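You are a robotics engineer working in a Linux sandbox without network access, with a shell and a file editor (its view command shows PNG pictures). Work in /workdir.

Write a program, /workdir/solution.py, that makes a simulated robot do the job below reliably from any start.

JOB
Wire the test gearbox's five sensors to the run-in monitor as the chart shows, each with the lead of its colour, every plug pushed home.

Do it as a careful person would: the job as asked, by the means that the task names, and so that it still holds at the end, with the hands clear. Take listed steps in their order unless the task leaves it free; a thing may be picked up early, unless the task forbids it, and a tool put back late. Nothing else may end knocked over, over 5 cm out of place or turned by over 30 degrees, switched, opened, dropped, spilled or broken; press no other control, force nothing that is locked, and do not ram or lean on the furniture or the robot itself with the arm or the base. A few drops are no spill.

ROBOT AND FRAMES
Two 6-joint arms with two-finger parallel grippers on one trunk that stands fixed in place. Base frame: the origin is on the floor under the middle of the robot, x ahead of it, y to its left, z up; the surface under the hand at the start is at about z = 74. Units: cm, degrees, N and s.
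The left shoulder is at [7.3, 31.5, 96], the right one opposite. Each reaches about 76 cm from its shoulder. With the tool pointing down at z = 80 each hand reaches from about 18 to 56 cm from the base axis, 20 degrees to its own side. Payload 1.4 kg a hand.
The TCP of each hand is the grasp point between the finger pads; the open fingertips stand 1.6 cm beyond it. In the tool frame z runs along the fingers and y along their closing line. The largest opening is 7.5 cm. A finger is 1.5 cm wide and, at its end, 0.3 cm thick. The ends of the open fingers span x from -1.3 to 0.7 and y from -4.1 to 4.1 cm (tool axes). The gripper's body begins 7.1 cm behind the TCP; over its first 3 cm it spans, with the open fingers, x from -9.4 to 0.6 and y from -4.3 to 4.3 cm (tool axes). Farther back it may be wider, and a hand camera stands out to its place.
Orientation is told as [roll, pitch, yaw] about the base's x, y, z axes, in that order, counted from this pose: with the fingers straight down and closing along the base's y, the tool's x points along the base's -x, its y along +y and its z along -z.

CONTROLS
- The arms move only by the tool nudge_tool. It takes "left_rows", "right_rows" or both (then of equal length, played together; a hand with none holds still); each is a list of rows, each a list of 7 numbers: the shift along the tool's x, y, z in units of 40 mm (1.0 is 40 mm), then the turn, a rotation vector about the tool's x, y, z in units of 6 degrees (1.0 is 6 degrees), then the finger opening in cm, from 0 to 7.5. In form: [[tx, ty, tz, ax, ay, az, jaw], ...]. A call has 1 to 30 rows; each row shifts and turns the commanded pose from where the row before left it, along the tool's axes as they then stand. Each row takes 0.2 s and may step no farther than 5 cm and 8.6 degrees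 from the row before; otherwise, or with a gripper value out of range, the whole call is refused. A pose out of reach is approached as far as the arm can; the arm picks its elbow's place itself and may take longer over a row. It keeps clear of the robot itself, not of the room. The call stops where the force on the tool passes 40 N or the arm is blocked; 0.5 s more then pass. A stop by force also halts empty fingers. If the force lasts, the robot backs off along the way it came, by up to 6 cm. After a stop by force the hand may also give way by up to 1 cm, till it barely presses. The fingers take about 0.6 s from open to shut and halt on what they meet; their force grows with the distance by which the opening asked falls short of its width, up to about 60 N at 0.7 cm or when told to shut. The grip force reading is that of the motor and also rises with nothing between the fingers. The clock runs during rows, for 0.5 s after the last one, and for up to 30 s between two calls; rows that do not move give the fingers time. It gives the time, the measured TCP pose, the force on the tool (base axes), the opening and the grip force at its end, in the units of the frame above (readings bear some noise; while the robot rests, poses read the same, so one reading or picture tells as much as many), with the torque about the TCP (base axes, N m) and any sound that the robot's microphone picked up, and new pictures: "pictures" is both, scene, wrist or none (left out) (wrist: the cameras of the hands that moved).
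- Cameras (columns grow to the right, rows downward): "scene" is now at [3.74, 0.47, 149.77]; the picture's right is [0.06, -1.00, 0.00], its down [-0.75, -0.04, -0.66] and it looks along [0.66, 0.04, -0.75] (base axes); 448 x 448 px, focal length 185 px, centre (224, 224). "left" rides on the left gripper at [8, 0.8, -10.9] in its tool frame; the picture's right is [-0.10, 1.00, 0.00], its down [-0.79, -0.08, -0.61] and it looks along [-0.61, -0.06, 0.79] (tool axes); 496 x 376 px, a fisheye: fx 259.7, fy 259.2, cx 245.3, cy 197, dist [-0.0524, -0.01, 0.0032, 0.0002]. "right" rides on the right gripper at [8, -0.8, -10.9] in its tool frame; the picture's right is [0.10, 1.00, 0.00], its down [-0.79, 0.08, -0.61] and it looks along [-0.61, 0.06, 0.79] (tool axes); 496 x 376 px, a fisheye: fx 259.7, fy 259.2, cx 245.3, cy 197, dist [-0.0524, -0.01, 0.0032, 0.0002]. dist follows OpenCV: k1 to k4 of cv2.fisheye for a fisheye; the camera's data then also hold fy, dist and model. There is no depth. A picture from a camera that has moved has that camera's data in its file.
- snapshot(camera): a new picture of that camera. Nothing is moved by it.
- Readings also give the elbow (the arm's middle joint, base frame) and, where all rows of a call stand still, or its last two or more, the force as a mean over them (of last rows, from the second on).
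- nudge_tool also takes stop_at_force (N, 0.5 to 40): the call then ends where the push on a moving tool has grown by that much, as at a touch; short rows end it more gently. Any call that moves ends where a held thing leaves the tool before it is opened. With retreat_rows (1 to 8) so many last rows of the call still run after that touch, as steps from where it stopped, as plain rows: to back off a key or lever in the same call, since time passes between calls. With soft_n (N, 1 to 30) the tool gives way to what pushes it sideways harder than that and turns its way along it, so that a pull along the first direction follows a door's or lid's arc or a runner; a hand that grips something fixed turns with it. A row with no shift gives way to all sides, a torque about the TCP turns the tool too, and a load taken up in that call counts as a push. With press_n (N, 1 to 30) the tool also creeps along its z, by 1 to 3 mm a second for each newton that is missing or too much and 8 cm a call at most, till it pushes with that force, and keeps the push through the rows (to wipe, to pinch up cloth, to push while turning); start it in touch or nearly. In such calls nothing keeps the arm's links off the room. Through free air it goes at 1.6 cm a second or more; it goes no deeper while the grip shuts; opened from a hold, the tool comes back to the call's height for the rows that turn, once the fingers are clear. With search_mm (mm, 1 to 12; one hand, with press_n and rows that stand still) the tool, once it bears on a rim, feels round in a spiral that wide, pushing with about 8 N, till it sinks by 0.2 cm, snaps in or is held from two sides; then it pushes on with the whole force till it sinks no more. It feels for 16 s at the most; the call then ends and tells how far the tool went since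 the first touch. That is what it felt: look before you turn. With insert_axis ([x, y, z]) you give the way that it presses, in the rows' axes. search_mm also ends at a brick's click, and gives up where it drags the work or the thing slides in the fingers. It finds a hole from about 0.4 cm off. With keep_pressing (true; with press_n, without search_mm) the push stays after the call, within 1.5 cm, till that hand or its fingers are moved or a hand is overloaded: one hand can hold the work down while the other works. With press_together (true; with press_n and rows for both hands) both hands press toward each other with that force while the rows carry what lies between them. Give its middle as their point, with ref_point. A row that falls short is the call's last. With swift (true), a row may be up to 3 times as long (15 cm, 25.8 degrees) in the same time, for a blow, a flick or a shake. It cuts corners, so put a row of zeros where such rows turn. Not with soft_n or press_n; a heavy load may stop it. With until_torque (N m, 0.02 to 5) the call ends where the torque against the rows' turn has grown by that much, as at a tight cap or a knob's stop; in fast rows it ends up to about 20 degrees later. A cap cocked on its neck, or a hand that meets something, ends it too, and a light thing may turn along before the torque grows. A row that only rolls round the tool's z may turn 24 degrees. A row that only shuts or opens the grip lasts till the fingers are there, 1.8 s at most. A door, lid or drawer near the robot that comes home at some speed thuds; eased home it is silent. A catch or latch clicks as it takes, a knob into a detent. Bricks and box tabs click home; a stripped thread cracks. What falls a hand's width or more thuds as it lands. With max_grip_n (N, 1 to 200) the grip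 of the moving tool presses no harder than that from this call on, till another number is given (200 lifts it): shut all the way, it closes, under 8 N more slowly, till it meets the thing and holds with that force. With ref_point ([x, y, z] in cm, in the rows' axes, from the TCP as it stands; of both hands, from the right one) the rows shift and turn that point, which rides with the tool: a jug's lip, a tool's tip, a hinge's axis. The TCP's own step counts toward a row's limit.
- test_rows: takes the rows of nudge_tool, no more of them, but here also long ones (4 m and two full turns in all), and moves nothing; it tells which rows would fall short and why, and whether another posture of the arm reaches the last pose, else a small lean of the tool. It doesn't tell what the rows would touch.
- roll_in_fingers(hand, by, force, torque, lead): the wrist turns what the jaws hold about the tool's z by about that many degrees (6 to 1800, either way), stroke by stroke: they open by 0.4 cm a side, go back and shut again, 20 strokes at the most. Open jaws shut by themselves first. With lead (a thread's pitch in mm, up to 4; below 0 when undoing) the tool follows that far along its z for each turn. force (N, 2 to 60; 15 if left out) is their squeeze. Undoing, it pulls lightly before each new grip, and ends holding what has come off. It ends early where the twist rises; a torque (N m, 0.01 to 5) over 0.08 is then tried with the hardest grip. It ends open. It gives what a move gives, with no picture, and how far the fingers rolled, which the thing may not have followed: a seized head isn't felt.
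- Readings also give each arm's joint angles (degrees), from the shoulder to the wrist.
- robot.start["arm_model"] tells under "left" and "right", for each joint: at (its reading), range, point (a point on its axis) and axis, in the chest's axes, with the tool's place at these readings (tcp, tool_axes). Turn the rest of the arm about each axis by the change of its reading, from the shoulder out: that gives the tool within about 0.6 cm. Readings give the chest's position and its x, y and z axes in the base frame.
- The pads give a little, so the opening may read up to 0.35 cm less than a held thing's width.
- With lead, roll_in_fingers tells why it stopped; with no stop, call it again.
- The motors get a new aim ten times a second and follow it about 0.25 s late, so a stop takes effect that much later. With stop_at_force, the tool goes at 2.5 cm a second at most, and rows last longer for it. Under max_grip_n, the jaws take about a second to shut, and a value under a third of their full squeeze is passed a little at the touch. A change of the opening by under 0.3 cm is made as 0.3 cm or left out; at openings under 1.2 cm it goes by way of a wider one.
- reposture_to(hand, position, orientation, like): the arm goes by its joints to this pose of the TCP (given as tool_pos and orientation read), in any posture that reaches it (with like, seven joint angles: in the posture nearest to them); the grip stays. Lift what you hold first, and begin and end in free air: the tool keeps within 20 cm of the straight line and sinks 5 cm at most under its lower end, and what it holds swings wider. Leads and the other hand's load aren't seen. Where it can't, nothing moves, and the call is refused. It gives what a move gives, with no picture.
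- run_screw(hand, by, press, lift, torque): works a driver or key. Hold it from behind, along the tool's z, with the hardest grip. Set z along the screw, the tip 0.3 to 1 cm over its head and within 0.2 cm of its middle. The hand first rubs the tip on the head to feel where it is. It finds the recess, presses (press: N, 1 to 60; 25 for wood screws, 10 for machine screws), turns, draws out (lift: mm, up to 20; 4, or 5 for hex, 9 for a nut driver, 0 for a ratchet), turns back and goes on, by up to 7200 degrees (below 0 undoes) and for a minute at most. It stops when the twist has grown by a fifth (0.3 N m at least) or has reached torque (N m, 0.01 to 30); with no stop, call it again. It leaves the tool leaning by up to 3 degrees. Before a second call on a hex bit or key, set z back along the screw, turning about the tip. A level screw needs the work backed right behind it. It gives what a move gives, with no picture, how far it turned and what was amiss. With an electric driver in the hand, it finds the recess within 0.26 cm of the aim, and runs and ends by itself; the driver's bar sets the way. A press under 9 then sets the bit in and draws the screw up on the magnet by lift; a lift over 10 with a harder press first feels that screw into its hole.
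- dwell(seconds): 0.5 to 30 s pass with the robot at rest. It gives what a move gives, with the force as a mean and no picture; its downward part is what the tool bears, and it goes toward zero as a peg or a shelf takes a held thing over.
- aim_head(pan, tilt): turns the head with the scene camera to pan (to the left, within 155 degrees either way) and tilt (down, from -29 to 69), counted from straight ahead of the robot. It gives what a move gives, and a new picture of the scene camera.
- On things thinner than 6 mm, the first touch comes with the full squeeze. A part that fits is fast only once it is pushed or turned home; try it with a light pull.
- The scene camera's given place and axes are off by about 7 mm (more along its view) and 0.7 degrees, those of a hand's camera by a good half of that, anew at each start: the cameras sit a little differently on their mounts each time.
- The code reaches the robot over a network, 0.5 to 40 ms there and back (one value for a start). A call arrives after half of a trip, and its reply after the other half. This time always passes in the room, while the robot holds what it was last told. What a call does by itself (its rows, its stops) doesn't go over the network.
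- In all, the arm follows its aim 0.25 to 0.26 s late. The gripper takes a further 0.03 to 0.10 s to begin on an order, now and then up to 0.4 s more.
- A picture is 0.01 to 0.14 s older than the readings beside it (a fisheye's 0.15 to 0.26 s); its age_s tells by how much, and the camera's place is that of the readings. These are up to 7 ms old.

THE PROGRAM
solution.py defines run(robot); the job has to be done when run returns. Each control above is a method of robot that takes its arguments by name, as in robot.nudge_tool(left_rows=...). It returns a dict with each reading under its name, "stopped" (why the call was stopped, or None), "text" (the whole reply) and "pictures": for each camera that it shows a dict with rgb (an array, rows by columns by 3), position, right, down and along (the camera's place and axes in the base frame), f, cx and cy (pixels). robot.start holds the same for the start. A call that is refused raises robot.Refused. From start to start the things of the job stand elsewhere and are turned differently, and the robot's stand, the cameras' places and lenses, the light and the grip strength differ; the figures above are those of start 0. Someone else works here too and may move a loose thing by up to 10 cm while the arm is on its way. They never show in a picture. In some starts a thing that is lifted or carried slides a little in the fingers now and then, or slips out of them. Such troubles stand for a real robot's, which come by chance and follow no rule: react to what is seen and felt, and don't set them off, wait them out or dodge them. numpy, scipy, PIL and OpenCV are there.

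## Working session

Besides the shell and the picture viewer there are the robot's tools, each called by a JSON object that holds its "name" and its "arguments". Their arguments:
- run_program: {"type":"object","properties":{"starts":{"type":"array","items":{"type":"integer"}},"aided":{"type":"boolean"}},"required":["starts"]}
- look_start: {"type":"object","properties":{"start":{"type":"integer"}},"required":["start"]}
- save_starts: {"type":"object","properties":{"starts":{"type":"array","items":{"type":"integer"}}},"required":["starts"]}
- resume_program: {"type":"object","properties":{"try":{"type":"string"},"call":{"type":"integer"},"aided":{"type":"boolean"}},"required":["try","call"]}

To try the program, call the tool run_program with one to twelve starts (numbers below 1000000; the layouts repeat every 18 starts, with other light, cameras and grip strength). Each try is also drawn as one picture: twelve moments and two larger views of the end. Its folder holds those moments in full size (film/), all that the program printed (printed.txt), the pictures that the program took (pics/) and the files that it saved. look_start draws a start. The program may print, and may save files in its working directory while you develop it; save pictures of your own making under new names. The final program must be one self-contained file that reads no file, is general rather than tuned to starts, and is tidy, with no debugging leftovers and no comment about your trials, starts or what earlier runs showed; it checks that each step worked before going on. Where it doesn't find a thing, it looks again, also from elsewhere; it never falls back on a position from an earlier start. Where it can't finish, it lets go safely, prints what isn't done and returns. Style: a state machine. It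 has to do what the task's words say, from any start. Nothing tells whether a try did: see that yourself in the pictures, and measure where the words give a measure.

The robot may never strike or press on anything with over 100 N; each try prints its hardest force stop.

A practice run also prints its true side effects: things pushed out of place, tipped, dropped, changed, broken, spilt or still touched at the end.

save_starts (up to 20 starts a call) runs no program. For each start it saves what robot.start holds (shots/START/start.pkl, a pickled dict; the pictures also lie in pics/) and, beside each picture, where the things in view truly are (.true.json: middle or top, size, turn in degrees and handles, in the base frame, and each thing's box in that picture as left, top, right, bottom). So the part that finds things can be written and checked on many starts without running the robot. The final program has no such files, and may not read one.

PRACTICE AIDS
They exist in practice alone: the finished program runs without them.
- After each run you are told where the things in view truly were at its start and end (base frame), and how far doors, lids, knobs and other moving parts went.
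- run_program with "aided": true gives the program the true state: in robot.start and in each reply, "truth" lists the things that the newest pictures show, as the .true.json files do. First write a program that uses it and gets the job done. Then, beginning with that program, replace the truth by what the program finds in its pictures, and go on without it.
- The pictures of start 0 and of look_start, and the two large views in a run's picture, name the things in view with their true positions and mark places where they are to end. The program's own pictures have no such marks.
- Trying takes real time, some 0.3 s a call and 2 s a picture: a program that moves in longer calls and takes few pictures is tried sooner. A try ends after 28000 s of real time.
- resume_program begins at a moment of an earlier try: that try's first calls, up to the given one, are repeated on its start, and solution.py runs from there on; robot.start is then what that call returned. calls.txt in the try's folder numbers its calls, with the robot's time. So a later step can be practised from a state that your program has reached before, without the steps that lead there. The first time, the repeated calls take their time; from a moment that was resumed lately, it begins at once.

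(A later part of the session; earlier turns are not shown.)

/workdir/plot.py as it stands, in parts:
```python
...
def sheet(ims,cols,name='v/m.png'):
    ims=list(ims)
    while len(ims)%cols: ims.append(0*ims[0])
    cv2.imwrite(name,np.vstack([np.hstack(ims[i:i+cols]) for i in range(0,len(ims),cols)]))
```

```bash
cd /workdir; sed -n 380,780p src/g_job.py
```

```text
            self.arm, seen, stand = arm, 0, self.bench.stand
            for x, y, z, tilt, yaw in CALIBRATION_VIEWS:
                arm.move(tool_pose(apply(stand, [x, 2.0 + arm.side * y, z]), tilt, arm.side * yaw))
                seen += bool(register(arm, arm.look(), 1.0 if seen else 4.5, 3 if seen else 5))
            if seen < 3:
                raise Setback("the sockets are not seen")
            for y in (22.0, 12.0, 30.0):
                arm.move(tool_pose(apply(stand, [-14.0, 2.0 + arm.side * y, 10.0])))
                if register_fingers(arm, arm.look()):
                    break
            self.log("calibrated", arm.hand, seen, y, self.calibration.values[-3:])
            for y in ((36.0, 54.0) if arm.side > 0 else (-24.0, -42.0)):
                for colour, plugs in self.survey(-9.0, y, COLOURS).items():
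                    self.merge(colour, plugs)
            self.rest()
        return "choose_lead"

    def choose_lead(self):
        """Of the leads that will cover no other: first one that has to change hands, or holds one up; then the easiest."""
        pending = [colour for colour in COLOURS if self.open_sockets(colour) and self.efforts[colour] < PATIENCE]
        if not pending:
            return "inspect"
        costs, passing = {}, []
        for colour in pending:
            plugs = self.bench.loose[colour]
            arm = min(self.wirers(self.open_sockets(colour)), key=lambda arm: -arm.side * sum(plug[1, 3] for plug in plugs))
            plan = self.bench.plan_laying(colour, arm, True, self.errands(colour, arm))
            costs[colour] = (plan[0] if plan else 50.0) + 20.0 * (not plugs) + 150.0 * (self.efforts[colour] >= PATIENCE // 2)
            if plugs and plugs[0][1, 3] * arm.side < -10.0 and self.efforts[colour] < PATIENCE // 2:
                passing.append(colour)
        for colour in pending:
            costs[colour] += 250.0 * max(self.covers(colour, other) for other in pending)
            costs[colour] -= 100.0 * (colour in passing) + 30.0 * sum(self.covers(other, colour) for other in passing)
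        self.colour, self.placings = min(costs, key=costs.get), []
        self.inspected.clear()
        self.log("lead", self.colour, costs)
        return "find_plug"

    def find_plug(self):
        """Look for the lead's loose plugs, first where they should be, and choose one and a grip for it."""
        colour, bench = self.colour, self.bench
        sockets = self.open_sockets(colour)
        if not sockets or self.efforts[colour] >= PATIENCE:
            return "choose_lead"
        wirers = self.wirers(sockets)
        expected = [plug[:3, 3] for plug in bench.loose[colour]]
        likely = [np.clip(bench.local(place)[:2], [-11.0, -46.0], [4.0, 56.0]) for place in expected]
        others = [(-10.0, y) for y in np.arange(-44.0, 53.0, 16.0)] + [(x, y) for x in (4.0, 16.0) for y in (50.0, -40.0)]
        middle = likely[0][1] if likely else SOCKET_Y[sockets[0]]
        bench.loose[colour], options = [], []
        for index, (x, y) in enumerate(likely + sorted(others, key=lambda place: abs(place[1] - middle) + 1.5 * place[0])):
            self.use(self.arm if y * self.arm.side > -14.0 else self.arms[self.arm.side > 0])
            self.merge(colour, self.survey(x, y, [colour])[colour])
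            options = sorted(self.grip_options(wirers), key=lambda option: option[0])
            if len(bench.loose[colour]) >= len(sockets) or options and (options[0][0] < 18.0 or index + 1 >= len(likely)):
                break
        if options:
            _, self.plug, self.ready, (arm, self.forward, self.tilt) = options[0]
            partners = [plug[:3, 3] for plug in bench.loose[colour] if plug is not self.plug]
            partners += [place for place in expected if np.linalg.norm(place - self.plug[:3, 3]) > 3.0][-1:]
            self.partner = (partners + [np.array([30.0, self.plug[1, 3], PLUG_Z])])[0]
            if len(sockets) == 2 or self.failures(self.plug) < 5:
                self.use(arm)
                return "take_plug"
        if len(sockets) == 1:
            self.socket = self.seated_socket()
            self.efforts[colour] += 1
            return "unplug"
        self.efforts[colour] += PATIENCE // 2
        return "choose_lead"

    def take_plug(self):
        """Look at the plug from above and from between the fingers, and grip it."""
        arm, colour, plug, forward, tilt = self.arm, self.colour, self.plug, self.forward, self.tilt
        self.bench.loose[colour] = [plug, frame(self.partner)][:len(self.open_sockets(colour))]
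        jaw = JAWS[self.failures(plug, arm, forward, tilt) % len(JAWS)]
        self.tried.append([plug, (arm, forward, tilt), 2])

        def plan():
            mismatch = self.bench.plan_grip(arm, plug, forward, 54.0 if self.ready else 36.0, tilt=tilt)
            if mismatch is None:
                raise Setback("the plug cannot be gripped as it lies")
            return mismatch

        def lower(*poses, step):
            if arm.haul(*poses, jaw=jaw + 0.04 * abs(mismatch), step=step) < -1.3:
                self.tried[-1][2] = 3
                raise Setback("something is in the way of the hand")

        for _ in range(3):
            mismatch = plan()
            self.travel(hover_pose(grip_pose(plug, forward, mismatch, tilt)), jaw=jaw + 0.04 * abs(mismatch))
            sight = Sight(arm.look())
            fit, _, seen = sight.plug_again(colour, plug)
            self.log("hover", seen, fit, mismatch, forward, tilt, arm.hand)
            distance, angle = separation(seen, plug)
            if fit < 0.42 or angle > 90.0:
                raise Setback("the plug does not lie as it was seen")
            plug = seen
            if distance < 1.5 and angle < 15.0:
                break
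        plug, doubt, share = trace_lying_plug(sight, colour, plug)
        self.log("above", plug, np.degrees(np.arcsin(-plug[2, 0])), np.degrees(np.arctan2(plug[2, 1], plug[2, 2])), share)
        mismatch = plan()
        grip = grip_pose(plug, forward, mismatch, tilt)
        lower(shifted(grip, [0, 0, 3.0]), shifted(grip, [0, 0, 1.1]), step=1.5)
        closer, _, share = trace_plug(Sight(arm.look()), colour, plug, doubt + spread(0.15, 0.15, 0.15, 1.0, 1.0, 1.0))
        self.log("low", closer, np.degrees(np.arcsin(-closer[2, 0])), share)
        if share > 0.35:
            plug = closer
        grip = grip_pose(plug, forward, mismatch, tilt)
        lower(grip, step=0.4)
        arm.settle(grip, slack=(0.22, 0.22, 0.14), lean=2.5, tries=2)
        self.held = between_fingers(arm.tool(), plug)
        self.log("gripping", arm.tool()[:3, 3] - grip[:3, 3], arm.force)
        self.tried[-1][2] = 1
        if not arm.shut(on_edge=np.abs(plug[2, 1:3]).min() > 0.2):
            raise Setback("the fingers did not shut on the plug alone")
        self.log("gripped", arm.width, forward, self.ready)
        self.tried.pop()
        if self.ready:
            del self.bench.laid[colour][-1:]
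        self.misses = 0
        if tilt == FETCH_TILT:
            return "fetch"
        if len(self.open_sockets(colour)) == 2:
            return "lay_out"
        self.socket = self.open_sockets(colour)[0]
        return "aim" if self.ready else "put_down"

    def fetch(self):
        """Shift a plug that can only be gripped from above toward the open bench before the stand."""
        arm, bench = self.arm, self.bench
        self.placings.append([arm, self.forward, self.tilt])
        self.efforts[self.colour] += 1
        tool = arm.tool()
        way = np.array([bench.stand[0, 3] - 10.0, arm.side * np.clip(arm.side * tool[1, 3], 0.0, 48.0), 0.0])
        way = (way - tool[:3, 3]) * [1, 1, 0]
        pose = shifted(tool, way * min(1.0, 7.0 / np.linalg.norm(way)) + [0, 0, 0.7])
        arm.move(shifted(tool, [0, 0, 2.5]), shifted(pose, [0, 0, 2.0]), pose, step=1.5)
        bench.loose[self.colour][0] = arm.tool() @ self.held
        self.let_go()
        self.log("set down")
        return "find_plug"

    def lay_out(self):
        """Lift the lead till its other plug dangles, and lay that where it can be gripped forward."""
        arm, colour, forward, bench = self.arm, self.colour, self.forward, self.bench
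        if self.ready:
            errands = self.errands(colour, arm)
        else:
            errands = [(taker, None) for taker in self.wirers(self.chart[colour])]
            self.efforts[colour] += 1
        plan = bench.plan_laying(colour, arm, forward, errands)
        if plan is None:
            raise Setback("no place to lay the lead out")
        _, spot, self.socket = plan
        self.log("spot", spot, self.socket, plan[0])
        tool, flank = arm.tool(), 0.0 if forward else np.sign(spot[1, 0])
        x = np.clip(self.partner[0], 39.0, 46.0) if self.partner[0] > 31.0 else 28.0
        over = np.array([x, arm.side * np.clip(arm.side * self.partner[1], 2.0, 54.0), 0])
        while not arm.reaches(hang_pose(arm, over, flank)):
            over += 0.1 * (np.array([42.0, arm.side * 15.0, 0]) - over)
        between = (over + tool[:3, 3]) / 2
        bench.loose[colour] = [frame(over), spot]
        bench.leads[colour][:] = 0.0
        self.travel(nudged(arm.facing([*between[:2], BENCH_Z + 36.0], 55.0), [0, 0, 0, 0, 0, 60.0 * flank]), step=3.0)
        span = LEAD_SPAN + 1.0
        if self.hang(over, flank):
            arm.haul(hang_pose(arm, apply(spot, [4.0, 0, 0]), flank), step=2.0)
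            arm.wait(SWING_TIME)
        else:
            spot, span, self.ready = level_pose([*over[:2], PLUG_Z], arm.side * 80.0), 40.0, False
            self.tried.append([self.plug, (arm, forward, self.tilt), 2])
        bench.loose[colour] = [spot, frame(over)]
        self.log("over spot")
        bench.laid[colour].append(spot)
        line = nudged(spot, [0, 0, 0, 0, 0, -15.0 * flank])
        poses = [hang_pose(arm, apply(line, [-along, 0, 0]), flank, lower) for along, lower in LAYING]
        arm.haul(*[pose for pose in poses if arm.posture(pose) is not None], step=2.5)
        self.log("laid")
        self.placings = []
        if self.ready:
            del bench.loose[colour][1:]
            return "aim"
        way = np.sign(spot[1, 0])
        self.set_down(spot[1, 3] - way * span, way * 90.0 + 180.0 * forward)
        return "find_plug"

    def put_down(self):
        """Set the held plug down so that it can be gripped afresh."""
        arm, colour = self.arm, self.colour
        self.placings.append([arm, self.forward, self.tilt])
        self.efforts[colour] += 1
        sockets, plug = self.open_sockets(colour), None
        if len(sockets) == 1 and self.tilt == GRIP_TILT:
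            plug = self.bench.plan_placing(colour, arm, self.forward, self.wirers(sockets), self.seated_socket())
        self.log("placing", plug)
        if plug is None:
            self.set_down(arm.tool()[1, 3], 0.0)
            return "find_plug"
        pose = shifted(grip_pose(plug, self.forward), [0, 0, 0.5])
        self.travel(hover_pose(pose), step=3.0)
        arm.move(pose, step=2.0)
        self.bench.loose[colour] = [plug]
        self.let_go()
        self.log("set down")
        return "find_plug"

    def aim(self):
        """Bring the pin just below its socket, and see the hole and how the plug sits in the fingers."""
        arm = self.arm
        if self.misses >= 4:
            raise Setback("the pin does not find its hole")
        if self.misses:
            self.held = self.sighted
        if self.misses == 2:
            self.shed()
        if self.misses in (0, 2):
            self.roll = self.bench.plan_roll(arm, self.socket)
            self.travel(shifted(self.in_line(MOUTH - 4.0), [0, 0, -1.0]), step=3.0)
        self.hidden = False
        for offset in SIGHTINGS:
            self.rehearse(MOUTH - 2.2, MOUTH - 2.2, rot([self.roll, 0, 0])[1:, 1:] @ np.multiply(offset, [arm.side, 1.0]))
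            before = self.stray()
            holes = self.look_at_held(0.1 if self.misses else 0.5)
            self.hidden |= self.socket not in holes
            if min(self.bench.room(arm, self.in_line(depth)) for depth in (0.0, MOUTH - 1.0)) < -0.5:
                raise Setback("the plug sits askew in the fingers")
            if self.socket in holes and np.linalg.norm(self.stray() - before) < 0.7:
                break
            if not holes:
                self.calibration.doubt(arm.hand)
        return "enter"

    def enter(self):
        """Set the pin on the face just above the hole; pressed on, it slides down and in.

        A pin that has hidden its hole may stand higher than it seems, and is pushed only if it sinks in at once.
        """
        beside, dip = PECKS[self.pecks[self.socket] % len(PECKS) if self.misses else 0]
        self.pecks[self.socket] += bool(self.misses)
        self.sighted, self.held = self.held, nudged(self.held, [0, 0, 0, 0, dip, 0])
        aside = self.rehearse(MOUTH - 0.9, MOUTH + 0.2, np.array([beside, 0.4]))
        self.log("at mouth", self.depth() - MOUTH, self.stray(), self.arm.force)
        rows = np.arange(10)
        self.press(MOUTH + np.interp(rows, [0, 9], [0.3, 1.3]), aside=aside + np.outer(0.2 * np.sin(1.4 * rows), [1.0, 0.0]))
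        self.log("entered", self.depth() - MOUTH, self.stray(), self.arm.force)
        likely = (0.15 if self.hidden else -1.0) < self.depth() - MOUTH < 1.15 and np.linalg.norm(self.stray()) < 0.8
        self.misses += 2 if self.hidden and not likely else 1
        return "push" if likely or not self.draw_back() else "aim"

    def push(self):
        """Push the plug in pulses, harder each time, till it snaps home."""
        arm, socket = self.arm, self.socket
        try:
            for force in PUSHES:
                self.pulse(force)
                if "snap" in arm.sounds:
                    self.pulse(force + 2.5)
                    break
                missed = self.depth() < MOUTH + 0.06 * force - 0.2 or np.linalg.norm(self.stray()) > 1.0
                if missed and self.draw_back():
                    return "aim"
            self.press(min(self.depth(), 0.0), [4.0, 3.0, 2.0, 1.0, 0.0])
        except Setback as trouble:
            print(f"{self.colour}, push: {trouble}")
        self.listen()
        self.pushes[socket] += 1
        astray = self.depth() < MOUTH + 1.0 or np.linalg.norm(self.stray()) > 1.0
        stuck = self.pushes[socket] % 2 == 0 and self.depth() < -0.3
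        if socket not in self.snapped and (astray or stuck) and arm.holding and self.draw_back():
            self.bench.filled.pop(socket, None)
            self.use(arm)
            self.misses = max(2, self.misses)
            return "aim"
        return "check_seat"

    def check_seat(self):
        """Let go of the plug and see that it is home."""
        arm = self.arm
        arm.release()
        self.bench.filled[self.socket] = self.colour
        if not self.open_sockets(self.colour):
            self.bench.loose[self.colour] = []
        arm.move(shifted(arm.tool(), [-0.5, 0, 2.5]), self.over_socket(), step=2.0)
        self.use(arm)
        return "find_plug" if self.is_home(self.look_at_socket()) or self.pushes[self.socket] > 5 else "push_again"

    def push_again(self):
        self.grip_seated(self.nearest_wirer(self.socket))
        self.misses, self.sighted = 1, self.held
        return "push"

    def unplug(self):
        """Draw the seated plug out again, to lay the lead out anew."""
        self.grip_seated(self.nearest_wirer(self.socket, *self.chart[self.colour]))
        if not self.draw_back():
            self.arm.release()
            raise Setback("the plug does not come out")
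        del self.bench.filled[self.socket]
        self.partner = self.far_end()
        self.misses = self.pushes[self.socket] = 0
        return "lay_out"

    def recover(self):
        """After a setback: get the hand clear and its command in step, and take up the lead again.

        A held lead with both ends loose is laid out before it is let go, for its far end may hang off the bench.
        """
        arm = self.arm
        if self.colour is None:
            return "read_chart"
        if not arm.holding:
            arm.release(max(arm.jaw, 2.9))
        elif arm.tool()[2, 3] > BENCH_Z + 45.0:
            self.use(arm)
            return "lay_out"
        elif self.socket is not None and self.depth() > MOUTH - 1.0 and np.linalg.norm(self.stray()) < 2.0:
            if not self.draw_back():
                return "push"
        tool = arm.tool()
        rise = shifted(tool, [0, 0, max(0.5, BENCH_Z + 11.0 - tool[2, 3])])
        poses = [pose for pose in (shifted(rise, [-1.5, 0, 0]), rise, shifted(rise, [2.0, 0, 0])) if arm.reaches(pose)]
        if poses:
            arm.move(poses[0], step=3.0)
        self.use(arm)
        if not arm.holding:
            return "find_plug"
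        if self.ready and len(self.open_sockets(self.colour)) == 2:
            self.ready, self.partner = False, self.far_end()
            return "lay_out"
        return "put_down"

    def inspect(self):
        """Look at every plug once more; one that is not home is taken up again."""
        for socket in sorted(set(self.bench.filled) - self.inspected)[::int(self.arm.side)]:
            self.socket, self.colour = socket, self.bench.filled[socket]
            self.inspected.add(socket)
            self.use(self.nearest_wirer(socket))
            self.travel(self.over_socket(), jaw=3.2)
            if not self.is_home(self.look_at_socket()) and self.pushes[socket] <= 5:
                return "push_again"
        return "finish"

    def finish(self):
        """Let go of anything held, take the hands clear and tell what is not done."""
        arm = self.arm
        if arm.holding:
            self.attempt(self.set_down, arm.tool()[1, 3], 0.0)
        if arm.holding or arm.tool()[2, 3] < BENCH_Z + 9.0:
            self.attempt(self.let_go)
        if self.colour:
            self.attempt(self.rest)
        undone = [] if self.chart else ["the chart was not read, so nothing is wired"]
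        for colour, sockets in self.chart.items():
            undone += [f"the {colour} lead is not home in {SOCKET_NAMES[socket]}" for socket in sockets
                       if socket not in self.home]
        print("Not done: " + "; ".join(undone) if undone else "All five leads are wired as the chart shows.")
        return None
```

```bash
cd /workdir; cat src/e_bench.py; ls runs/047_start111 runs/047_start111/pics | head -120; cat runs/047_start111/printed.txt
```

```text
# ---------------------------------------------------------------- what lies where, and where the hand fits

GRIP_TILT = 45.0
FETCH_TILT = 5.0
YAW_RANGE = 100.0
LEAD_SPAN = 53.0


def grip_pose(plug, forward, mismatch=0.0, tilt=GRIP_TILT):
    """The tool's pose on a lying plug, with the pin away from the hand (forward) or toward it."""
    droop = np.clip(-np.degrees(np.arcsin(plug[2, 0])), -8.0, 14.0) if forward else 0.0
    place = level_pose(plug[:3, 3], heading_of(plug) + mismatch + (0.0 if forward else 180.0))
    offset = [0.0, 0, 1.15] if tilt < GRIP_TILT else [-1.0 if forward else -0.2, 0, 1.0]
    return nudged(place, [0, 0, 0, 0, droop, 0]) @ tool_pose(offset, tilt)


def squared(plug):
    """A plug's pose in the tool frame, rolled so that its sides face the fingers."""
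    return rolled(plug, np.degrees(np.arctan2(plug[1, 2], plug[1, 1])))


def between_fingers(tool, plug):
    """A plug's pose in the tool frame once the fingers have shut on it."""
    local = inverse(tool) @ plug
    axis = local[:3, 0] * [1, 0, 1] / np.hypot(local[0, 0], local[2, 0])
    return frame(local[:3, 3] * [1, 0, 1], np.c_[axis, [0, 1, 0], np.cross(axis, [0, 1, 0])])


def hover_pose(grip):
    return shifted(grip, [0, 0, 7.0])


def watching(pose, distance):
    """The tool's pose, with the same axes, whose camera has this pose's place in clear view below the fingers."""
    return pose @ frame(-(CAMERA + distance * rot([0, -17.0, 0])[:, 2]))


def hang_pose(arm, place, flank, lower=0.0):
    """The tool's pose when the far plug of the lead that it holds dangles over `place`, or `lower` cm below that.

    `flank` is 0 for a forward grip.  From a reverse grip the lead would rise, bend over and keep the kink,
    so the hand is rolled till the lead leaves it to the right (1) or to the left (-1).
    """
    height = (66.0 if flank else 70.0) - lower
    tilt = np.interp(height, [25.0, 45.0, 63.0, 71.0], [45.0, 60.0, 84.0, 100.0] if flank else [45.0, 68.0, 100.0, 118.0])
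    offset = rot([0, 0, arm.bearing(place)]) @ [-4.5 if flank else 3.0, 4.0 * flank, 0]
    pose = arm.facing([place[0] + offset[0], place[1] + offset[1], BENCH_Z + height], tilt)
    return nudged(pose, [0, 0, 0, 0, 0, flank * np.interp(height, [15.0, 42.0], [0.0, 100.0])])


HELD_FORWARD = inverse(grip_pose(np.eye(4), True))


class Bench:
    """The loose plugs as last seen, where laying them has not helped, the filled sockets, and a map of the leads."""

    CELL = 0.5

    def __init__(self, calibration):
        self.calibration = calibration
        self.loose = {colour: [] for colour in COLOURS}
        self.laid = {colour: [] for colour in COLOURS}
        self.filled = {}
        width, height = ((BENCH_HIGH - BENCH_LOW) / self.CELL).astype(int)
        self.cells = grid([*BENCH_LOW, 0.4], [self.CELL, 0, 0], [0, self.CELL, 0], width, height)
        self.leads = {colour: np.zeros((height, width), np.float32) for colour in COLOURS}

    @property
    def stand(self):
        return self.calibration.stand()

    def local(self, point):
        return apply(inverse(self.stand), point)

    def empty_sockets(self):
        return [socket for socket in range(10) if socket not in self.filled]

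    def seated_pose(self, socket, depth=0.0, roll=0.0):
        """A plug in line with a socket, `depth` cm beyond home."""
        return self.stand @ frame([depth - PLUG_COLLAR, SOCKET_Y[socket], SOCKET_HEIGHT], rot([roll, 0, 0]))

    def solids(self):
        plugs = [box_points(low, high) + [0, SOCKET_Y[socket], 0] for socket in self.filled
                 for low, high in (([-4.5, -0.9, 4.1], [0, 0.9, 5.9]), ([-7.0, -0.4, 3.5], [-4.5, 0.4, 5.3]))]
        return [MONITOR, SENSOR_ROW, GEARBOX, *plugs]

    def clearance(self, arm, angles):
        """The distance of the hand and the wrist's motors from the nearest solid thing."""
        tool, joints, _ = arm.chain.linkage(angles)
        points = self.local(np.vstack([joints[3:5], apply(tool, HAND_POINTS)]))
        radii = np.r_[5.0, 7.5, np.zeros(len(HAND_POINTS))]
        return min((box_distance(box, points) - radii).min() for box in [WALL, *self.solids()])

    def room(self, arm, pose, bend=17.0):
        """The clearance at a tool pose; below zero also where it is out of reach."""
        angles = arm.easy_posture(pose, bend=bend)
        return -1.0 if angles is None else self.clearance(arm, angles)

    def note(self, sight, colours):
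        """Take in what a view shows of the leads; gives the loose plugs of these colours that it shows."""
        for box in self.solids():
            sight.hide(apply(self.stand, box))
        points = apply(self.stand, self.cells)
        rays = points - sight.view.pose[:3, 3]
        distance = np.linalg.norm(rays, axis=-1)
        near = (distance < 42.0) & (-rays[..., 2] > 0.45 * distance)
        for colour in COLOURS:
            own, shown = sight.from_above(points, colour)
            self.leads[colour] = np.where(near & (shown > 0.8), own, self.leads[colour])
        return {colour: [pose for fit, _, pose in sight.plugs(colour, self.stand) if fit > 0.53][:2]
                for colour in colours}

    def lead_area(self, colours, pose, along, across):
        """The area (square cm) of these leads within a soft-edged patch round a pose."""
        leads = sum((self.leads[colour] for colour in colours), np.zeros(self.cells.shape[:2]))
        local = apply(inverse(pose) @ self.stand, self.cells[leads > 0.05])
        weight = np.exp(-(local[:, 0] / along) ** 4 - (local[:, 1] / across) ** 2)
        return (weight * leads[leads > 0.05]).sum() * self.CELL ** 2

    def clutter(self, colour, pose, along, across):
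        return self.lead_area(set(COLOURS) - {colour}, pose, along, across)

    def burden(self, colour, plug):
        """How much of other loose leads may lie across the lead behind this plug, to be swung off the bench with it."""
        loose = set(COLOURS) - {colour, *self.filled.values()}
        return 0.0 if self.laid[colour] else self.lead_area(loose, plug @ frame([-10.0, 0, 0]), 9.0, 2.5)

    def snags(self, tool):
        """How much of the wired leads, which arch over the bench, lies where the hand's camera goes."""
        return self.lead_area(set(self.filled.values()), frame(apply(tool, CAMERA)), 4.0, 4.0)

    def plan_grip(self, arm, plug, forward, most, bend=17.0, tilt=GRIP_TILT):
        """How far the tool is to be turned against a plug to take it; None if it cannot be taken so."""
        for mismatch in sorted(np.arange(-most, most + 1, 6.0), key=abs):
            grip = grip_pose(plug, forward, mismatch, tilt)
            turn = wrap(heading_of(grip) + 180.0 - arm.bearing(grip[:3, 3]))
            if abs(turn) <= YAW_RANGE and all(self.room(arm, pose, bend) > 0.3 for pose in (grip, hover_pose(grip))):
                return mismatch
        return None

    def plan_roll(self, arm, socket):
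        """How far a plug is to be rolled for the arm to push it into a socket; None if it is out of reach."""
        for roll in -arm.side * np.array([0.0, 10.0, 20.0, 30.0]):
            home, before = (self.seated_pose(socket, depth, roll) @ inverse(HELD_FORWARD) for depth in (0.0, -7.0))
            if arm.reaches(home, before, margin=4.0, bend=52.0 if abs(roll) < 30.0 else 40.0):
                return roll
        return None

    def spots(self, colour):
        """Places for a loose plug whose lead runs along the stand's front, each with a cost for what is in the way."""
        others = [plug[:3, 3] + along * plug[:3, 0] for other in COLOURS if other != colour
                  for plug in self.loose[other] for along in (0.0, 2.5)] + [np.zeros(3)]
        for x, y, way in itertools.product((-12.5, -10.0, -7.0, -3.0, 1.0, 5.0), np.arange(-48.0, 57.0, 2.0), (1.0, -1.0)):
            beside = y > 44.0 + max(x, 0.0) if way > 0 else y < -34.0 - max(x, 0.0)
            if x > -10.0 and not beside:
                continue
            spot = self.stand @ level_pose([x, y, PLUG_HALF[2]], np.degrees(np.arctan2(22.0 * way, x + 13.0)))
            cost = 0.15 * self.clutter(colour, spot @ frame([-1.0, 0, 0]), 7.0, 4.5)
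            cost += 0.8 * np.exp(-np.sum((apply(inverse(spot), others) / [6.5, 4.5, 9.0]) ** 2, axis=1)).sum()
            cost += 0.3 * (x < -11.0) + max(0.0, spot[1, 3] - 53.0, -45.0 - spot[1, 3]) / 3.0
            cost += sum(3.0 * np.exp(-((way * (y - SOCKET_Y[socket]) + 5.0) / 13.0) ** 4) for socket in self.filled)
            yield cost, spot, way

    def slack(self, spot, way, y):
        """The lead that is left over between a spot and a place before the stand; below zero where there is none."""
        x, spot_y = self.local(spot[:3, 3])[:2]
        span = way * (spot_y - y)
        return LEAD_SPAN - span - 0.4 * max(0.0, x + 6.0) if span > 10.0 else -1.0

    @staticmethod
    def swing_cost(taker, plug, slack):
        """The more slack its lead has, the more a plug may swing out of the range in which it can be taken."""
        spare = YAW_RANGE + 8.0 - abs(wrap(heading_of(plug) - taker.bearing(plug[:3, 3])))
        return 2.0 * ((14.0 + 2.0 * slack) / max(spare, 1.0)) ** 2

    def plan_laying(self, colour, carrier, forward, errands):
        """Where to lay a dangling plug.

        Each errand names an arm that could take it from there, and the socket that the carrier goes on
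        to, or None.  Gives the cost, the plug's pose and the socket; None if there is no such place.
        """
        options = []
        for (cost, spot, way), (taker, socket) in itertools.product(self.spots(colour), errands):
            if socket is not None:
                slack = self.slack(spot, way, SOCKET_Y[socket])
            else:
                end = self.local([0, carrier.side * (-16.0 if way == carrier.side else 46.0), 0])[1]
                slack = max(0.0, self.slack(spot, way, end)) if way * (self.local(spot[:3, 3])[1] - end) > 10.0 else -1.0
            if slack >= 0.0:
                cost += sum(1.0 + 2.0 * np.exp(-(separation(old, spot)[0] / 9.0) ** 2)
                            for old in self.laid[colour] if old[1, 0] * way > 0)
                options.append((cost + self.swing_cost(taker, spot, slack), spot, socket, taker))
        for cost, spot, socket, taker in sorted(options, key=lambda option: option[0]):
            if (carrier.reaches(hang_pose(carrier, apply(spot, [4.0, 0, 0]), 0.0 if forward else np.sign(spot[1, 0])))
                    and all(self.plan_grip(taker, shifted(spot, offset), True, 6.0, 50.0) is not None
                            for offset in ([2.0, 0, 0], 5.0 * spot[:3, 0]))):
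                return cost, spot, socket
        return None

    def plan_placing(self, colour, carrier, forward, takers, socket):
        """Where to set down by hand the free plug of a lead that is seated in `socket`; None if there is no place."""
        options = []
        for cost, spot, way in self.spots(colour):
            slack = self.slack(spot, way, SOCKET_Y[socket])
            for turn, taker in itertools.product(np.arange(-45.0, 46.0, 7.5) if slack >= 0.0 else [], takers):
                plug = spot @ frame(axes=rot([0, 0, turn]))
                if abs(wrap(heading_of(plug) + 180.0 * (not forward) - carrier.bearing(plug[:3, 3]))) < YAW_RANGE:
                    swing = self.swing_cost(taker, spot, slack) + self.swing_cost(taker, plug, slack)
                    options.append((cost + (turn / 45.0) ** 2 + swing / 2.0, plug, taker))
        for _, plug, taker in sorted(options, key=lambda option: option[0])[:300]:
            if (self.plan_grip(carrier, plug, forward, 0.0) is not None
                    and self.plan_grip(taker, plug, True, 12.0, 40.0) is not None):
                return plug
        return None
runs/047_start111:
calls.txt
film
film.png
pics
printed.txt
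solution.py

runs/047_start111/pics:
000_left.json
000_left.png
000_right.json
000_right.png
000_scene.json
000_scene.png
003_scene.json
003_scene.png
004_scene.json
004_scene.png
007_left.json
007_left.png
011_left.json
011_left.png
014_left.json
014_left.png
018_left.json
018_left.png
022_left.json
022_left.png
025_left.json
025_left.png
029_left.json
029_left.png
033_left.json
033_left.png
038_right.json
038_right.png
041_right.json
041_right.png
045_right.json
045_right.png
049_right.json
049_right.png
052_right.json
052_right.png
056_right.json
056_right.png
059_right.json
059_right.png
063_right.json
063_right.png
068_right.json
068_right.png
072_right.json
072_right.png
075_right.json
075_right.png
093_right.json
093_right.png
096_right.json
096_right.png
100_right.json
100_right.png
118_right.json
118_right.png
121_right.json
121_right.png
124_right.json
124_right.png
141_right.json
141_right.png
155_right.json
155_right.png
159_left.json
159_left.png
163_left.json
163_left.png
166_left.json
166_left.png
175_left.json
175_left.png
188_left.json
188_left.png
192_left.json
192_left.png
195_left.json
195_left.png
198_left.json
198_left.png
213_left.json
213_left.png
218_right.json
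218_right.png
221_right.json
221_right.png
237_right.json
237_right.png
240_right.json
240_right.png
243_right.json
243_right.png
247_right.json
247_right.png
250_right.json
250_right.png
253_right.json
253_right.png
256_right.json
256_right.png
259_right.json
259_right.png
263_right.json
263_right.png
266_right.json
266_right.png
269_right.json
269_right.png
274_right.json
274_right.png
277_right.json
white, lay_out: stopped in row 16 (right hand): the force on the tool passed its limit at 40 N (the readings are from after the stop); the commanded pose is now the measured one
white, lay_out: stopped in row 7 (right hand): the force on the tool passed its limit at 47 N (the readings are from after the stop); the commanded pose is now the measured one
white, take_plug: the plug does not lie as it was seen
white, take_plug: the plug does not lie as it was seen
white, take_plug: the plug does not lie as it was seen
white, take_plug: something is in the way of the hand
Not done: the white lead is not home in OIL; the white lead is not home in CH 5
```

```bash
cd /workdir; cat src/b_arm.py; cat plot.py | head -60
```

```text
# ---------------------------------------------------------------- arms

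# The fingers, the gripper's body, the wrist and the camera (tool frame), and the platform under the shoulders.
HAND_POINTS = np.vstack([
    outline_points([*box_points([0.5, -2.2, 1.55], [0.6, 2.2, 1.55]), *box_points([-9.4, -4.3, -7.1], [0.6, 4.3, -7.1])]),
    outline_points(box_points([-9.4, -5.0, -10.1], [0.6, 5.0, -7.1])),
    outline_points(box_points([-7.8, -3.5, -22.0], [-0.8, 3.5, -10.1])),
    box_points([6.7, -2.1, -12.2], [9.3, 2.1, -9.6])])
PLATFORM = box_points([-50.0, -90.0, 0.0], [17.5, 90.0, 92.5])


class Chain:
    """Kinematics of one arm."""

    def __init__(self, start, hand):
        model = start["arm_model"][hand]
        chest = frame(start["chest position"], np.array(start["chest axes"], float).T)
        self.used = [i for i, axis in enumerate(model["axis"]) if np.linalg.norm(axis) > 0.5]
        self.zero = np.array(model["at"], float)[self.used]
        self.low, self.high = np.array(model["range"], float)[self.used].T
        self.points = apply(chest, np.array(model["point"])[self.used])
        axes = np.array(model["axis"])[self.used] @ chest[:3, :3].T
        self.axes = axes / np.linalg.norm(axes, axis=1)[:, None]
        self.tool = chest @ frame(model["tcp"], Rotation.from_matrix(np.array(model["tool_axes"]).T).as_matrix())

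    def linkage(self, angles):
        """Tool pose, and a point and the axis of each joint."""
        turn, shift, points, axes = np.eye(3), np.zeros(3), [], []
        for point, axis, angle in zip(self.points, self.axes, angles - self.zero):
            points.append(turn @ point + shift)
            axes.append(turn @ axis)
            step = rot(axis * angle)
            shift = shift + turn @ (point - step @ point)
            turn = turn @ step
        return frame(shift, turn) @ self.tool, np.array(points), np.array(axes)

    def forward(self, angles):
        return self.linkage(angles)[0]

    def jacobian(self, angles):
        """Tool pose, and its shift (cm) and turn (degrees) for each degree of each joint."""
        pose, points, axes = self.linkage(angles)
        return pose, np.vstack([np.radians(np.cross(axes, pose[:3, 3] - points)).T, axes.T])

    def weight(self, angles):
        """Roughly the torque (N m) that the arm's own weight puts on each joint."""
        pose, points, axes = self.linkage(angles)
        middles = np.vstack([(points[1:4] + points[2:5]) / 2, points[5], (points[5] + pose[:3, 3]) / 2])
        forces = np.outer([1.2, 1.0, 0.4, 0.4, 0.7], [0, 0, -9.8]) / 100.0
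        return np.array([np.cross(middles[first:] - point, forces[first:]).sum(0) @ axis
                         for first, point, axis in zip((0, 0, 1, 2, 3, 4), points, axes)])

    def solve(self, goal, guess, exact=True):
        """Joint angles for a tool pose; where it is out of reach, None or (not `exact`) the nearest ones."""
        low, high = np.maximum(self.low, [-999, -999, 9.0, -999, -999, -999]), self.high
        angles, weight = np.clip(guess, low, high), np.array([1, 1, 1, 0.3, 0.3, 0.3])
        best, least = angles, np.inf
        for _ in range(40):
            pose, slope = self.jacobian(angles)
            error = weight * np.r_[goal[:3, 3] - pose[:3, 3], rotvec(goal[:3, :3] @ pose[:3, :3].T)]
            size = np.linalg.norm(error)
            if size < 2e-3:
                return angles
            if size < least:
                best, least = angles, size
            slope = slope * weight[:, None]
            for _ in range(3):
                step = slope.T @ np.linalg.solve(slope @ slope.T + (1e-5 + 1e-3 * size) * np.eye(6), error)
                stuck = (angles <= low) & (step < 0) | (angles >= high) & (step > 0)
                if not stuck.any():
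                    break
                slope = slope * ~stuck
            moved = np.clip(angles + step * min(1.0, 30.0 / max(np.abs(step).max(), 1e-9)), low, high)
            if np.abs(moved - angles).max() < 1e-3 * size:
                break
            angles = moved
        return None if exact else best


class Calibration:
    """Kalman filter for what the readings leave out.

    For each arm: constant joint offsets, posture-dependent joint offsets that fade as the arm
    moves, and the seat of its camera.  Last come the test stand's x, y and heading.
    """

    OFFSET_MEAN = np.array([0.0, 1.3, -1.4, 0.0, 0.0, 0.0])
    OFFSET_SPREAD = np.array([0.6, 0.7, 0.7, 2.5, 2.0, 2.5])
    DRIFT_SPREAD = np.array([0.12, 0.15, 0.2, 0.3, 0.3, 0.25])
    SEAT_SPREAD = np.array([0.4, 0.4, 0.5, 0.45, 0.45, 0.45])

    def __init__(self):
        self.restart(np.zeros(3))

    def restart(self, stand):
        self.values = np.r_[np.tile(np.r_[self.OFFSET_MEAN, np.zeros(12)], 2), stand]
        self.covariance = spread(*np.tile(np.r_[self.OFFSET_SPREAD, self.DRIFT_SPREAD, self.SEAT_SPREAD], 2), 1.5, 1.5, 1.5)

    @staticmethod
    def slots(hand):
        return 18 * HANDS.index(hand) + np.arange(18)

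    def stand(self, values=None):
        x, y, heading = (self.values if values is None else values)[-3:]
        return level_pose([x, y, BENCH_Z], heading)

    def fade(self, hand, travel):
        """The arm's joints have turned by `travel` degrees."""
        drift = self.slots(hand)[6:12]
        keep = np.exp(-np.linalg.norm(travel) / 120.0 - np.minimum(np.abs(travel), 1.0) * 0.1)
        self.values[drift] *= keep
        self.covariance[drift, :] *= keep[:, None]
        self.covariance[:, drift] *= keep[None, :]
        self.covariance[drift, drift] += (1 - keep ** 2) * self.DRIFT_SPREAD ** 2

    def doubt(self, hand):
        """What was expected has not been seen: trust this arm's joint offsets less."""
        offsets = self.slots(hand)[:6]
        self.covariance[offsets, offsets] += (1.5 * self.DRIFT_SPREAD) ** 2

    def trial(self, hand, residual):
        """Values and covariance after a measurement; `residual` gives its errors in standard deviations."""
        used = np.r_[self.slots(hand), 36, 37, 38]
        information = np.linalg.inv(self.covariance[np.ix_(used, used)])
        gain = self.covariance[:, used] @ information

        def spread_out(part):
            return self.values + gain @ (part - self.values[used])

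        part, covariance = least_squares(lambda p: residual(spread_out(p)), self.values[used], information, steps=4)
        return spread_out(part), self.covariance + gain @ (covariance - self.covariance[np.ix_(used, used)]) @ gain.T


class Setback(Exception):
    """A step that did not work."""


class Arm:
    """One arm, moved by true tool poses: calibration, backlash and joint friction are allowed for."""

    BACKLASH = np.array([0.23, 0.0, 0.0, 0.0, 0.38, 0.27])
    FRICTION = np.array([0.4, 0.28, 0.79, 0.65, 0.73, 0.8])
    FRICTION_BY_WEIGHT = np.array([0.0, 0.12, 0.02, 0.27, 0.72, 0.0])
    SAG_BY_WEIGHT = np.array([0.0, 0.025, 0.02, 0.26, 0.39, 0.0])
    COMPLIANCE = np.degrees(1.0 / np.array([80.0, 80.0, 80.0, 10.0, 10.0, 10.0]))

    def __init__(self, robot, hand, calibration, team):
        self.robot, self.hand, self.calibration, self.team = robot, hand, calibration, team
        self.side = 1.0 if hand == "left" else -1.0
        self.chain = Chain(robot.start, hand)
        self.motor = np.array(robot.start[hand + "_joint angles"], float)[self.chain.used]
        self.command = self.motor.copy()
        self.slack = np.zeros(6)
        self.load = np.zeros(6)
        self.jaw = 7.5
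        self.holding = False
        self.astray = True
        self.mount = None
        self.sounds = ""
        self.read(robot.start)

    # -- readings

    def read(self, reply):
        hand = self.hand
        turn = Rotation.from_euler("xyz", reply[hand + "_orientation"], degrees=True).as_matrix()
        self.reading = frame(reply[hand + "_tool_pos"], turn @ TOOL_DOWN)
        motor = np.array(reply[hand + "_joint angles"], float)[self.chain.used]
        pose, slope = self.chain.jacobian(motor)
        error = np.r_[self.reading[:3, 3] - pose[:3, 3], rotvec(self.reading[:3, :3] @ pose[:3, :3].T)]
        weight = np.array([3.0, 3.0, 3.0, 1.0, 1.0, 1.0])
        slope = slope * weight[:, None]
        motor += np.linalg.solve(slope.T @ slope + np.eye(6), slope.T @ (weight * error))
        self.travel = motor - self.motor
        self.slack = np.clip(self.slack + self.travel, -self.BACKLASH, self.BACKLASH)
        self.calibration.fade(hand, self.travel)
        self.motor = motor
        self.width = reply[hand + "_gripper_width"]
        self.force = np.array(reply[hand + "_contact_force"], float)
        self.sounds += reply.get("heard") or ""
        self.reply = reply

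    def heard(self, sound):
        """Whether this sound has come since the last asking."""
        came, self.sounds = sound in self.sounds, self.sounds.replace(sound, "")
        return came

    def offsets(self, values=None):
        own = (self.calibration.values if values is None else values)[Calibration.slots(self.hand)]
        return own[:6] + own[6:12]

    def angles(self, values=None):
        return self.motor - self.slack + self.offsets(values)

    def tool(self, values=None):
        return self.chain.forward(self.angles(values))

    def seat(self, values=None):
        """The camera's pose in the tool frame."""
        own = (self.calibration.values if values is None else values)[Calibration.slots(self.hand)]
        return self.mount @ frame(own[12:15], rot(own[15:]))

    def camera(self, values=None):
        return self.tool(values) @ self.seat(values)

    def wait(self, seconds):
        self.read(self.robot.dwell(seconds=seconds))

    def look(self):
        self.wait(0.5)
        view = View(self.robot.snapshot(camera=self.hand)["pictures"][self.hand])
        if self.mount is None:
            self.mount = inverse(self.reading) @ view.given_pose
        view.pose = self.camera()
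        return view

    # -- planning

    def posture(self, pose):
        """True joint angles for a tool pose, elbow up; None where it is out of reach."""
        base = self.chain.points[0]
        wrist = apply(pose, [-4.3, 0, -17.0]) - base
        swing = np.degrees(np.arctan2(wrist[1], wrist[0])) * self.chain.axes[0, 2]
        guess = np.array([swing, 30.0, 100.0, 20.0, 90.0, 0.0])
        guess[5] = np.clip(-heading_of(inverse(self.chain.forward(guess)) @ pose), -110.0, 110.0)
        return self.chain.solve(pose, guess)

    def platform_gap(self, angles):
        return box_distance(PLATFORM, apply(self.chain.forward(angles - self.offsets()), HAND_POINTS)).min()

    def easy_posture(self, pose, margin=2.0, bend=17.0):
        """Like `posture`, with the joints `margin` degrees within their ranges, the elbow bent and the platform clear."""
        angles = self.posture(pose)
        if angles is None or self.platform_gap(angles) < 0.3:
            return None
        motor = angles - self.offsets()
        spare = min((motor - self.chain.low).min(), (self.chain.high - motor).min())
        return angles if spare >= margin and motor[2] >= bend else None

    def reaches(self, *poses, **limits):
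        return all(self.easy_posture(pose, **limits) is not None for pose in poses)

    def bearing(self, position):
        """The direction from the shoulder to a place."""
        way = np.asarray(position)[:2] - self.chain.points[0, :2]
        return np.degrees(np.arctan2(way[1], way[0]))

    def facing(self, position, tilt, turn=0.0):
        """A tool pose whose fingers lean away from the shoulder, or `turn` degrees to the left of that."""
        return tool_pose(position, tilt, self.bearing(position) + turn)

    # -- moving

    def take_over(self, pose):
        """Go to a pose by the joints, which also fixes the commanded pose."""
        orientation = Rotation.from_matrix(pose[:3, :3] @ TOOL_DOWN).as_euler("xyz", degrees=True)
        self.read(self.robot.reposture_to(hand=self.hand, position=pose[:3, 3].tolist(), orientation=orientation.tolist(),
                                          like=list(self.reply[self.hand + "_joint angles"])))
        self.command, self.astray = self.chain.solve(pose, self.motor, exact=False), False

    def give_up(self, reason):
        """After a stop, the commanded pose of neither arm is known exactly any more."""
        for arm in self.team:
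            arm.command, arm.load, arm.astray = arm.motor.copy(), np.zeros(6), True
        raise Setback(reason)

    def send(self, commands, jaw=None):
        """Play commanded joint angles as rows."""
        self.jaw = self.jaw if jaw is None else jaw
        rows, last = [], self.chain.forward(self.command)
        for command in commands:
            goal, origin = self.chain.forward(command), last
            distance, angle = separation(origin, goal)
            parts = int(max(distance / 4.8, angle / 8.3)) + 1
            for part in range(1, parts + 1):
                pose = blend(origin, goal, part / parts)
                step = inverse(last) @ pose
                rows.append([*(step[:3, 3] / 4.0), *(rotvec(step[:3, :3]) / 6.0), self.jaw])
                last = pose
        rows += [[0, 0, 0, 0, 0, 0, self.jaw]] * 2
        for first in range(0, len(rows), 30):
            batch = [[float(v) for v in row] for row in rows[first:first + 30]]
            reply = self.robot.nudge_tool(**{self.hand + "_rows": batch})
            self.read(reply)
            lost = self.holding and self.width < 1.0
            if lost or reply["stopped"]:
                self.holding &= not lost
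                self.give_up("the plug slipped out" if lost else reply["stopped"])
        if len(commands):
            self.command = np.array(commands[-1])

    def strain(self, angles, point, force):
        """How far the joints give (degrees) when a point of the tool pushes with this force."""
        pose, points, axes = self.chain.linkage(angles)
        return self.COMPLIANCE * np.sum(axes * np.cross(apply(pose, point) - points, force), axis=1) / 100.0

    def drag(self, angles):
        """How far friction holds each joint back, and how far it sags (degrees)."""
        weight = self.chain.weight(angles)
        return self.FRICTION + self.FRICTION_BY_WEIGHT * np.abs(weight), self.SAG_BY_WEIGHT * weight

    def follow(self, path, jaw=None, loads=None):
        """Follow true joint angles, leading each joint by its play, its friction and the load it is to bear."""
        offsets, reached = self.offsets(), self.angles()
        command, commands = self.command - self.load, []
        for index, angles in enumerate(path):
            moving = np.abs(angles - reached) > 0.1
            friction, sag = self.drag(angles)
            lead = np.sign(angles - reached) * (self.BACKLASH + friction) - sag
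            reached = np.where(moving, angles, reached)
            command = np.where(moving, angles - offsets + lead, command)
            self.load = np.zeros(6) if loads is None else loads[index]
            commands.append(np.clip(command + self.load, self.chain.low + 0.2, self.chain.high - 0.2))
        self.send(commands, jaw)
        distance, angle = separation(self.tool(), self.chain.forward(path[-1]))
        if loads is None and (distance > 2.8 or angle > 9.0):
            self.give_up("the hand did not get where it was sent")

    def route(self, poses, step=4.0):
        """True joint angles along straight lines through these poses, turning the way round that the joints allow."""
        path, angles, origin = [], self.angles(), self.tool()
        for pose in poses:
            first, last = angles, self.posture(pose)
            if last is None:
                raise Setback("a pose is out of reach")
            parts = int(max(separation(origin, pose)[0] / step, np.abs(last - first).max() / (1.8 * step))) + 1
            for share in np.arange(1, parts + 1) / parts:
                between = first + share * (last - first)
                goal = frame(blend(origin, pose, share)[:3, 3], self.chain.forward(between)[:3, :3])
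                angles = self.chain.solve(goal, between, exact=False)
                path.append(angles)
            origin = pose
        return path

    def move(self, *poses, jaw=None, step=4.0):
        self.follow(self.route(poses, step), jaw)

    def haul(self, *poses, jaw=None, step=4.0):
        """Like `move`, where something may hold the hand back; gives how far below its goal it stays."""
        path = self.route(poses, step)
        self.follow(path, jaw, np.zeros((len(path), 6)))
        return poses[-1][2, 3] - self.tool()[2, 3]

    def settle(self, pose, point=(0, 0, 0), slack=(0.1, 0.1, 0.1), lean=2.0, tries=6):
        """Bring a point of the tool to within `slack` (cm, base axes) of its place at this pose.

        The joints stick and slip, so each correction uses as few and as short levers as will do.
        """
        weight = 1.0 / np.r_[slack, lean, lean, lean]
        for _ in range(tries):
            tool, points, axes = self.chain.linkage(self.angles())
            spot = apply(tool, point)
            error = weight * np.r_[apply(pose, point) - spot, rotvec(pose[:3, :3] @ tool[:3, :3].T)]
            if np.abs(error).max() < 1.0:
                break
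            slope = weight[:, None] * np.vstack([np.radians(np.cross(axes, spot - points)).T, axes.T])
            options = []
            for chosen in itertools.product((0.0, 1.0), repeat=6):
                part = slope * chosen
                step = np.linalg.solve(part.T @ part + 0.01 * np.eye(6), part.T @ error)
                options.append((np.sum((error - part @ step) ** 2) + np.sum((0.17 * part) ** 2), step))
            step = min(options[1:], key=lambda option: option[0])[1]
            way = np.sign(step) * (np.abs(step) > 0.03)
            friction, sag = self.drag(self.angles())
            aim = self.motor - self.slack + step + way * (self.BACKLASH + friction) - sag
            aim = np.where((aim - self.command) * way < 0.15, self.command + 0.15 * way, aim)
            eased = self.motor - sag + np.clip(self.command - self.motor + sag, -0.6 * friction, 0.6 * friction)
            self.send([np.where(way != 0, aim, eased)])

    def shut(self, on_edge):
        """Shut the fingers on a plug's body alone, by two faces or, if it is on edge, two edges; else open them again."""
        jaw = self.jaw
        self.send([], 0.0)
        self.holding = 1.2 < self.width < (2.12 if on_edge else 1.62)
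        if not self.holding:
            self.release(max(jaw, self.width + 1.2))
        return self.holding

    def release(self, jaw=3.0):
        self.holding = False
        self.send([], jaw)

import cv2,numpy as np
PAL=[(180,119,31),(14,127,255),(44,160,44),(40,39,214),(189,103,148),(75,86,140),(194,119,227),(127,127,127),(34,189,188),(207,190,23)]
def scatter(x,y,c=None,mk=None,xr=None,yr=None,title='',W=500,H=420):
    x,y=np.asarray(x,float),np.asarray(y,float); im=np.full((H,W,3),255,np.uint8)
    xr=xr or (x.min(),x.max()); yr=yr or (y.min(),y.max())
    P=lambda a,b:(int(35+(a-xr[0])/(xr[1]-xr[0]+1e-9)*(W-45)),int(H-20-(b-yr[0])/(yr[1]-yr[0]+1e-9)*(H-40)))
    def ticks(r):
        s=10**np.floor(np.log10((r[1]-r[0]+1e-9)/4)); s*=[k for k in (1,2,5,10) if (r[1]-r[0])/(s*k)<=12][0]
        return np.arange(np.ceil(r[0]/s),np.floor(r[1]/s)+1)*s
    for t in ticks(xr): cv2.line(im,P(t,yr[0]),P(t,yr[1]),(225,225,225)); cv2.putText(im,f'{t:g}',(P(t,0)[0]-8,H-5),0,.35,(0,0,0))
    for t in ticks(yr): cv2.line(im,P(xr[0],t),P(xr[1],t),(225,225,225)); cv2.putText(im,f'{t:.3g}',(1,P(0,t)[1]+3),0,.35,(0,0,0))
    for i in range(len(x)):
        col=PAL[int(c[i])%10] if c is not None else PAL[0]
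        cv2.circle(im,P(x[i],y[i]),2,col,-1 if mk is None or mk[i]>0 else 1,cv2.LINE_AA)
    cv2.putText(im,title,(40,14),0,.5,(0,0,0)); return im
def sheet(ims,cols,name='v/m.png'):
    ims=list(ims)
    while len(ims)%cols: ims.append(0*ims[0])
    cv2.imwrite(name,np.vstack([np.hstack(ims[i:i+cols]) for i in range(0,len(ims),cols)]))
```

```bash
cd /workdir; sed -n 150,225p runs/047_start111/calls.txt | cut -c1-150; python - <<'E'
import cv2,plot
ims=[]
for n in ['155_right','159_left','163_left','166_left','175_left','188_left','192_left','195_left','198_left','213_left','218_right','221_right']:
    im=cv2.imread(f'runs/047_start111/pics/{n}.png'); cv2.putText(im,n,(5,20),0,.7,(0,255,255),2); ims.append(im)
plot.sheet(ims,4)
E
```

```text
150 331.4 s nudge_tool
151 336.8 s nudge_tool
152 342.7 s nudge_tool
153 344.6 s nudge_tool
154 345.7 s nudge_tool
155 347.9 s nudge_tool
156 348.9 s dwell
157 348.9 s snapshot
158 353.5 s nudge_tool
159 354.5 s dwell
160 354.5 s snapshot
161 358.4 s nudge_tool
162 359.4 s dwell
163 359.4 s snapshot
164 361.7 s nudge_tool
165 362.7 s dwell
166 362.7 s snapshot
167 364.5 s nudge_tool
168 365.6 s nudge_tool
169 370.2 s nudge_tool
170 372.8 s nudge_tool
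171 378.1 s nudge_tool
172 392.6 s dwell
173 396.9 s nudge_tool
174 403.5 s nudge_tool
175 404.6 s nudge_tool
176 406.6 s nudge_tool
177 408.7 s nudge_tool
178 409.7 s dwell
179 409.7 s snapshot
180 414.6 s nudge_tool
181 420.2 s nudge_tool
182 421.2 s dwell
183 421.2 s snapshot
184 424.0 s nudge_tool
185 425.0 s dwell
186 425.0 s snapshot
187 426.8 s nudge_tool
188 427.9 s nudge_tool
189 429.2 s nudge_tool
190 434.5 s nudge_tool
191 435.6 s nudge_tool
192 436.4 s reposture_to
193 439.2 s nudge_tool
194 440.4 s nudge_tool
195 441.1 s reposture_to
196 444.3 s nudge_tool
197 445.4 s nudge_tool
198 447.3 s nudge_tool
199 450.3 s nudge_tool
200 451.3 s dwell
201 451.3 s snapshot
202 454.9 s nudge_tool
203 455.9 s dwell
204 455.9 s snapshot
205 459.4 s nudge_tool
206 460.4 s dwell
207 460.4 s snapshot
208 463.2 s nudge_tool
209 464.2 s dwell
210 464.2 s snapshot
211 468.3 s nudge_tool
212 469.3 s dwell
213 469.3 s snapshot
214 473.4 s nudge_tool
215 474.4 s dwell
216 474.4 s snapshot
217 478.2 s nudge_tool
218 479.2 s dwell
219 479.2 s snapshot
220 484.6 s nudge_tool
221 485.6 s dwell
222 485.6 s snapshot
223 489.6 s nudge_tool
224 490.6 s dwell
225 490.6 s snapshot
```

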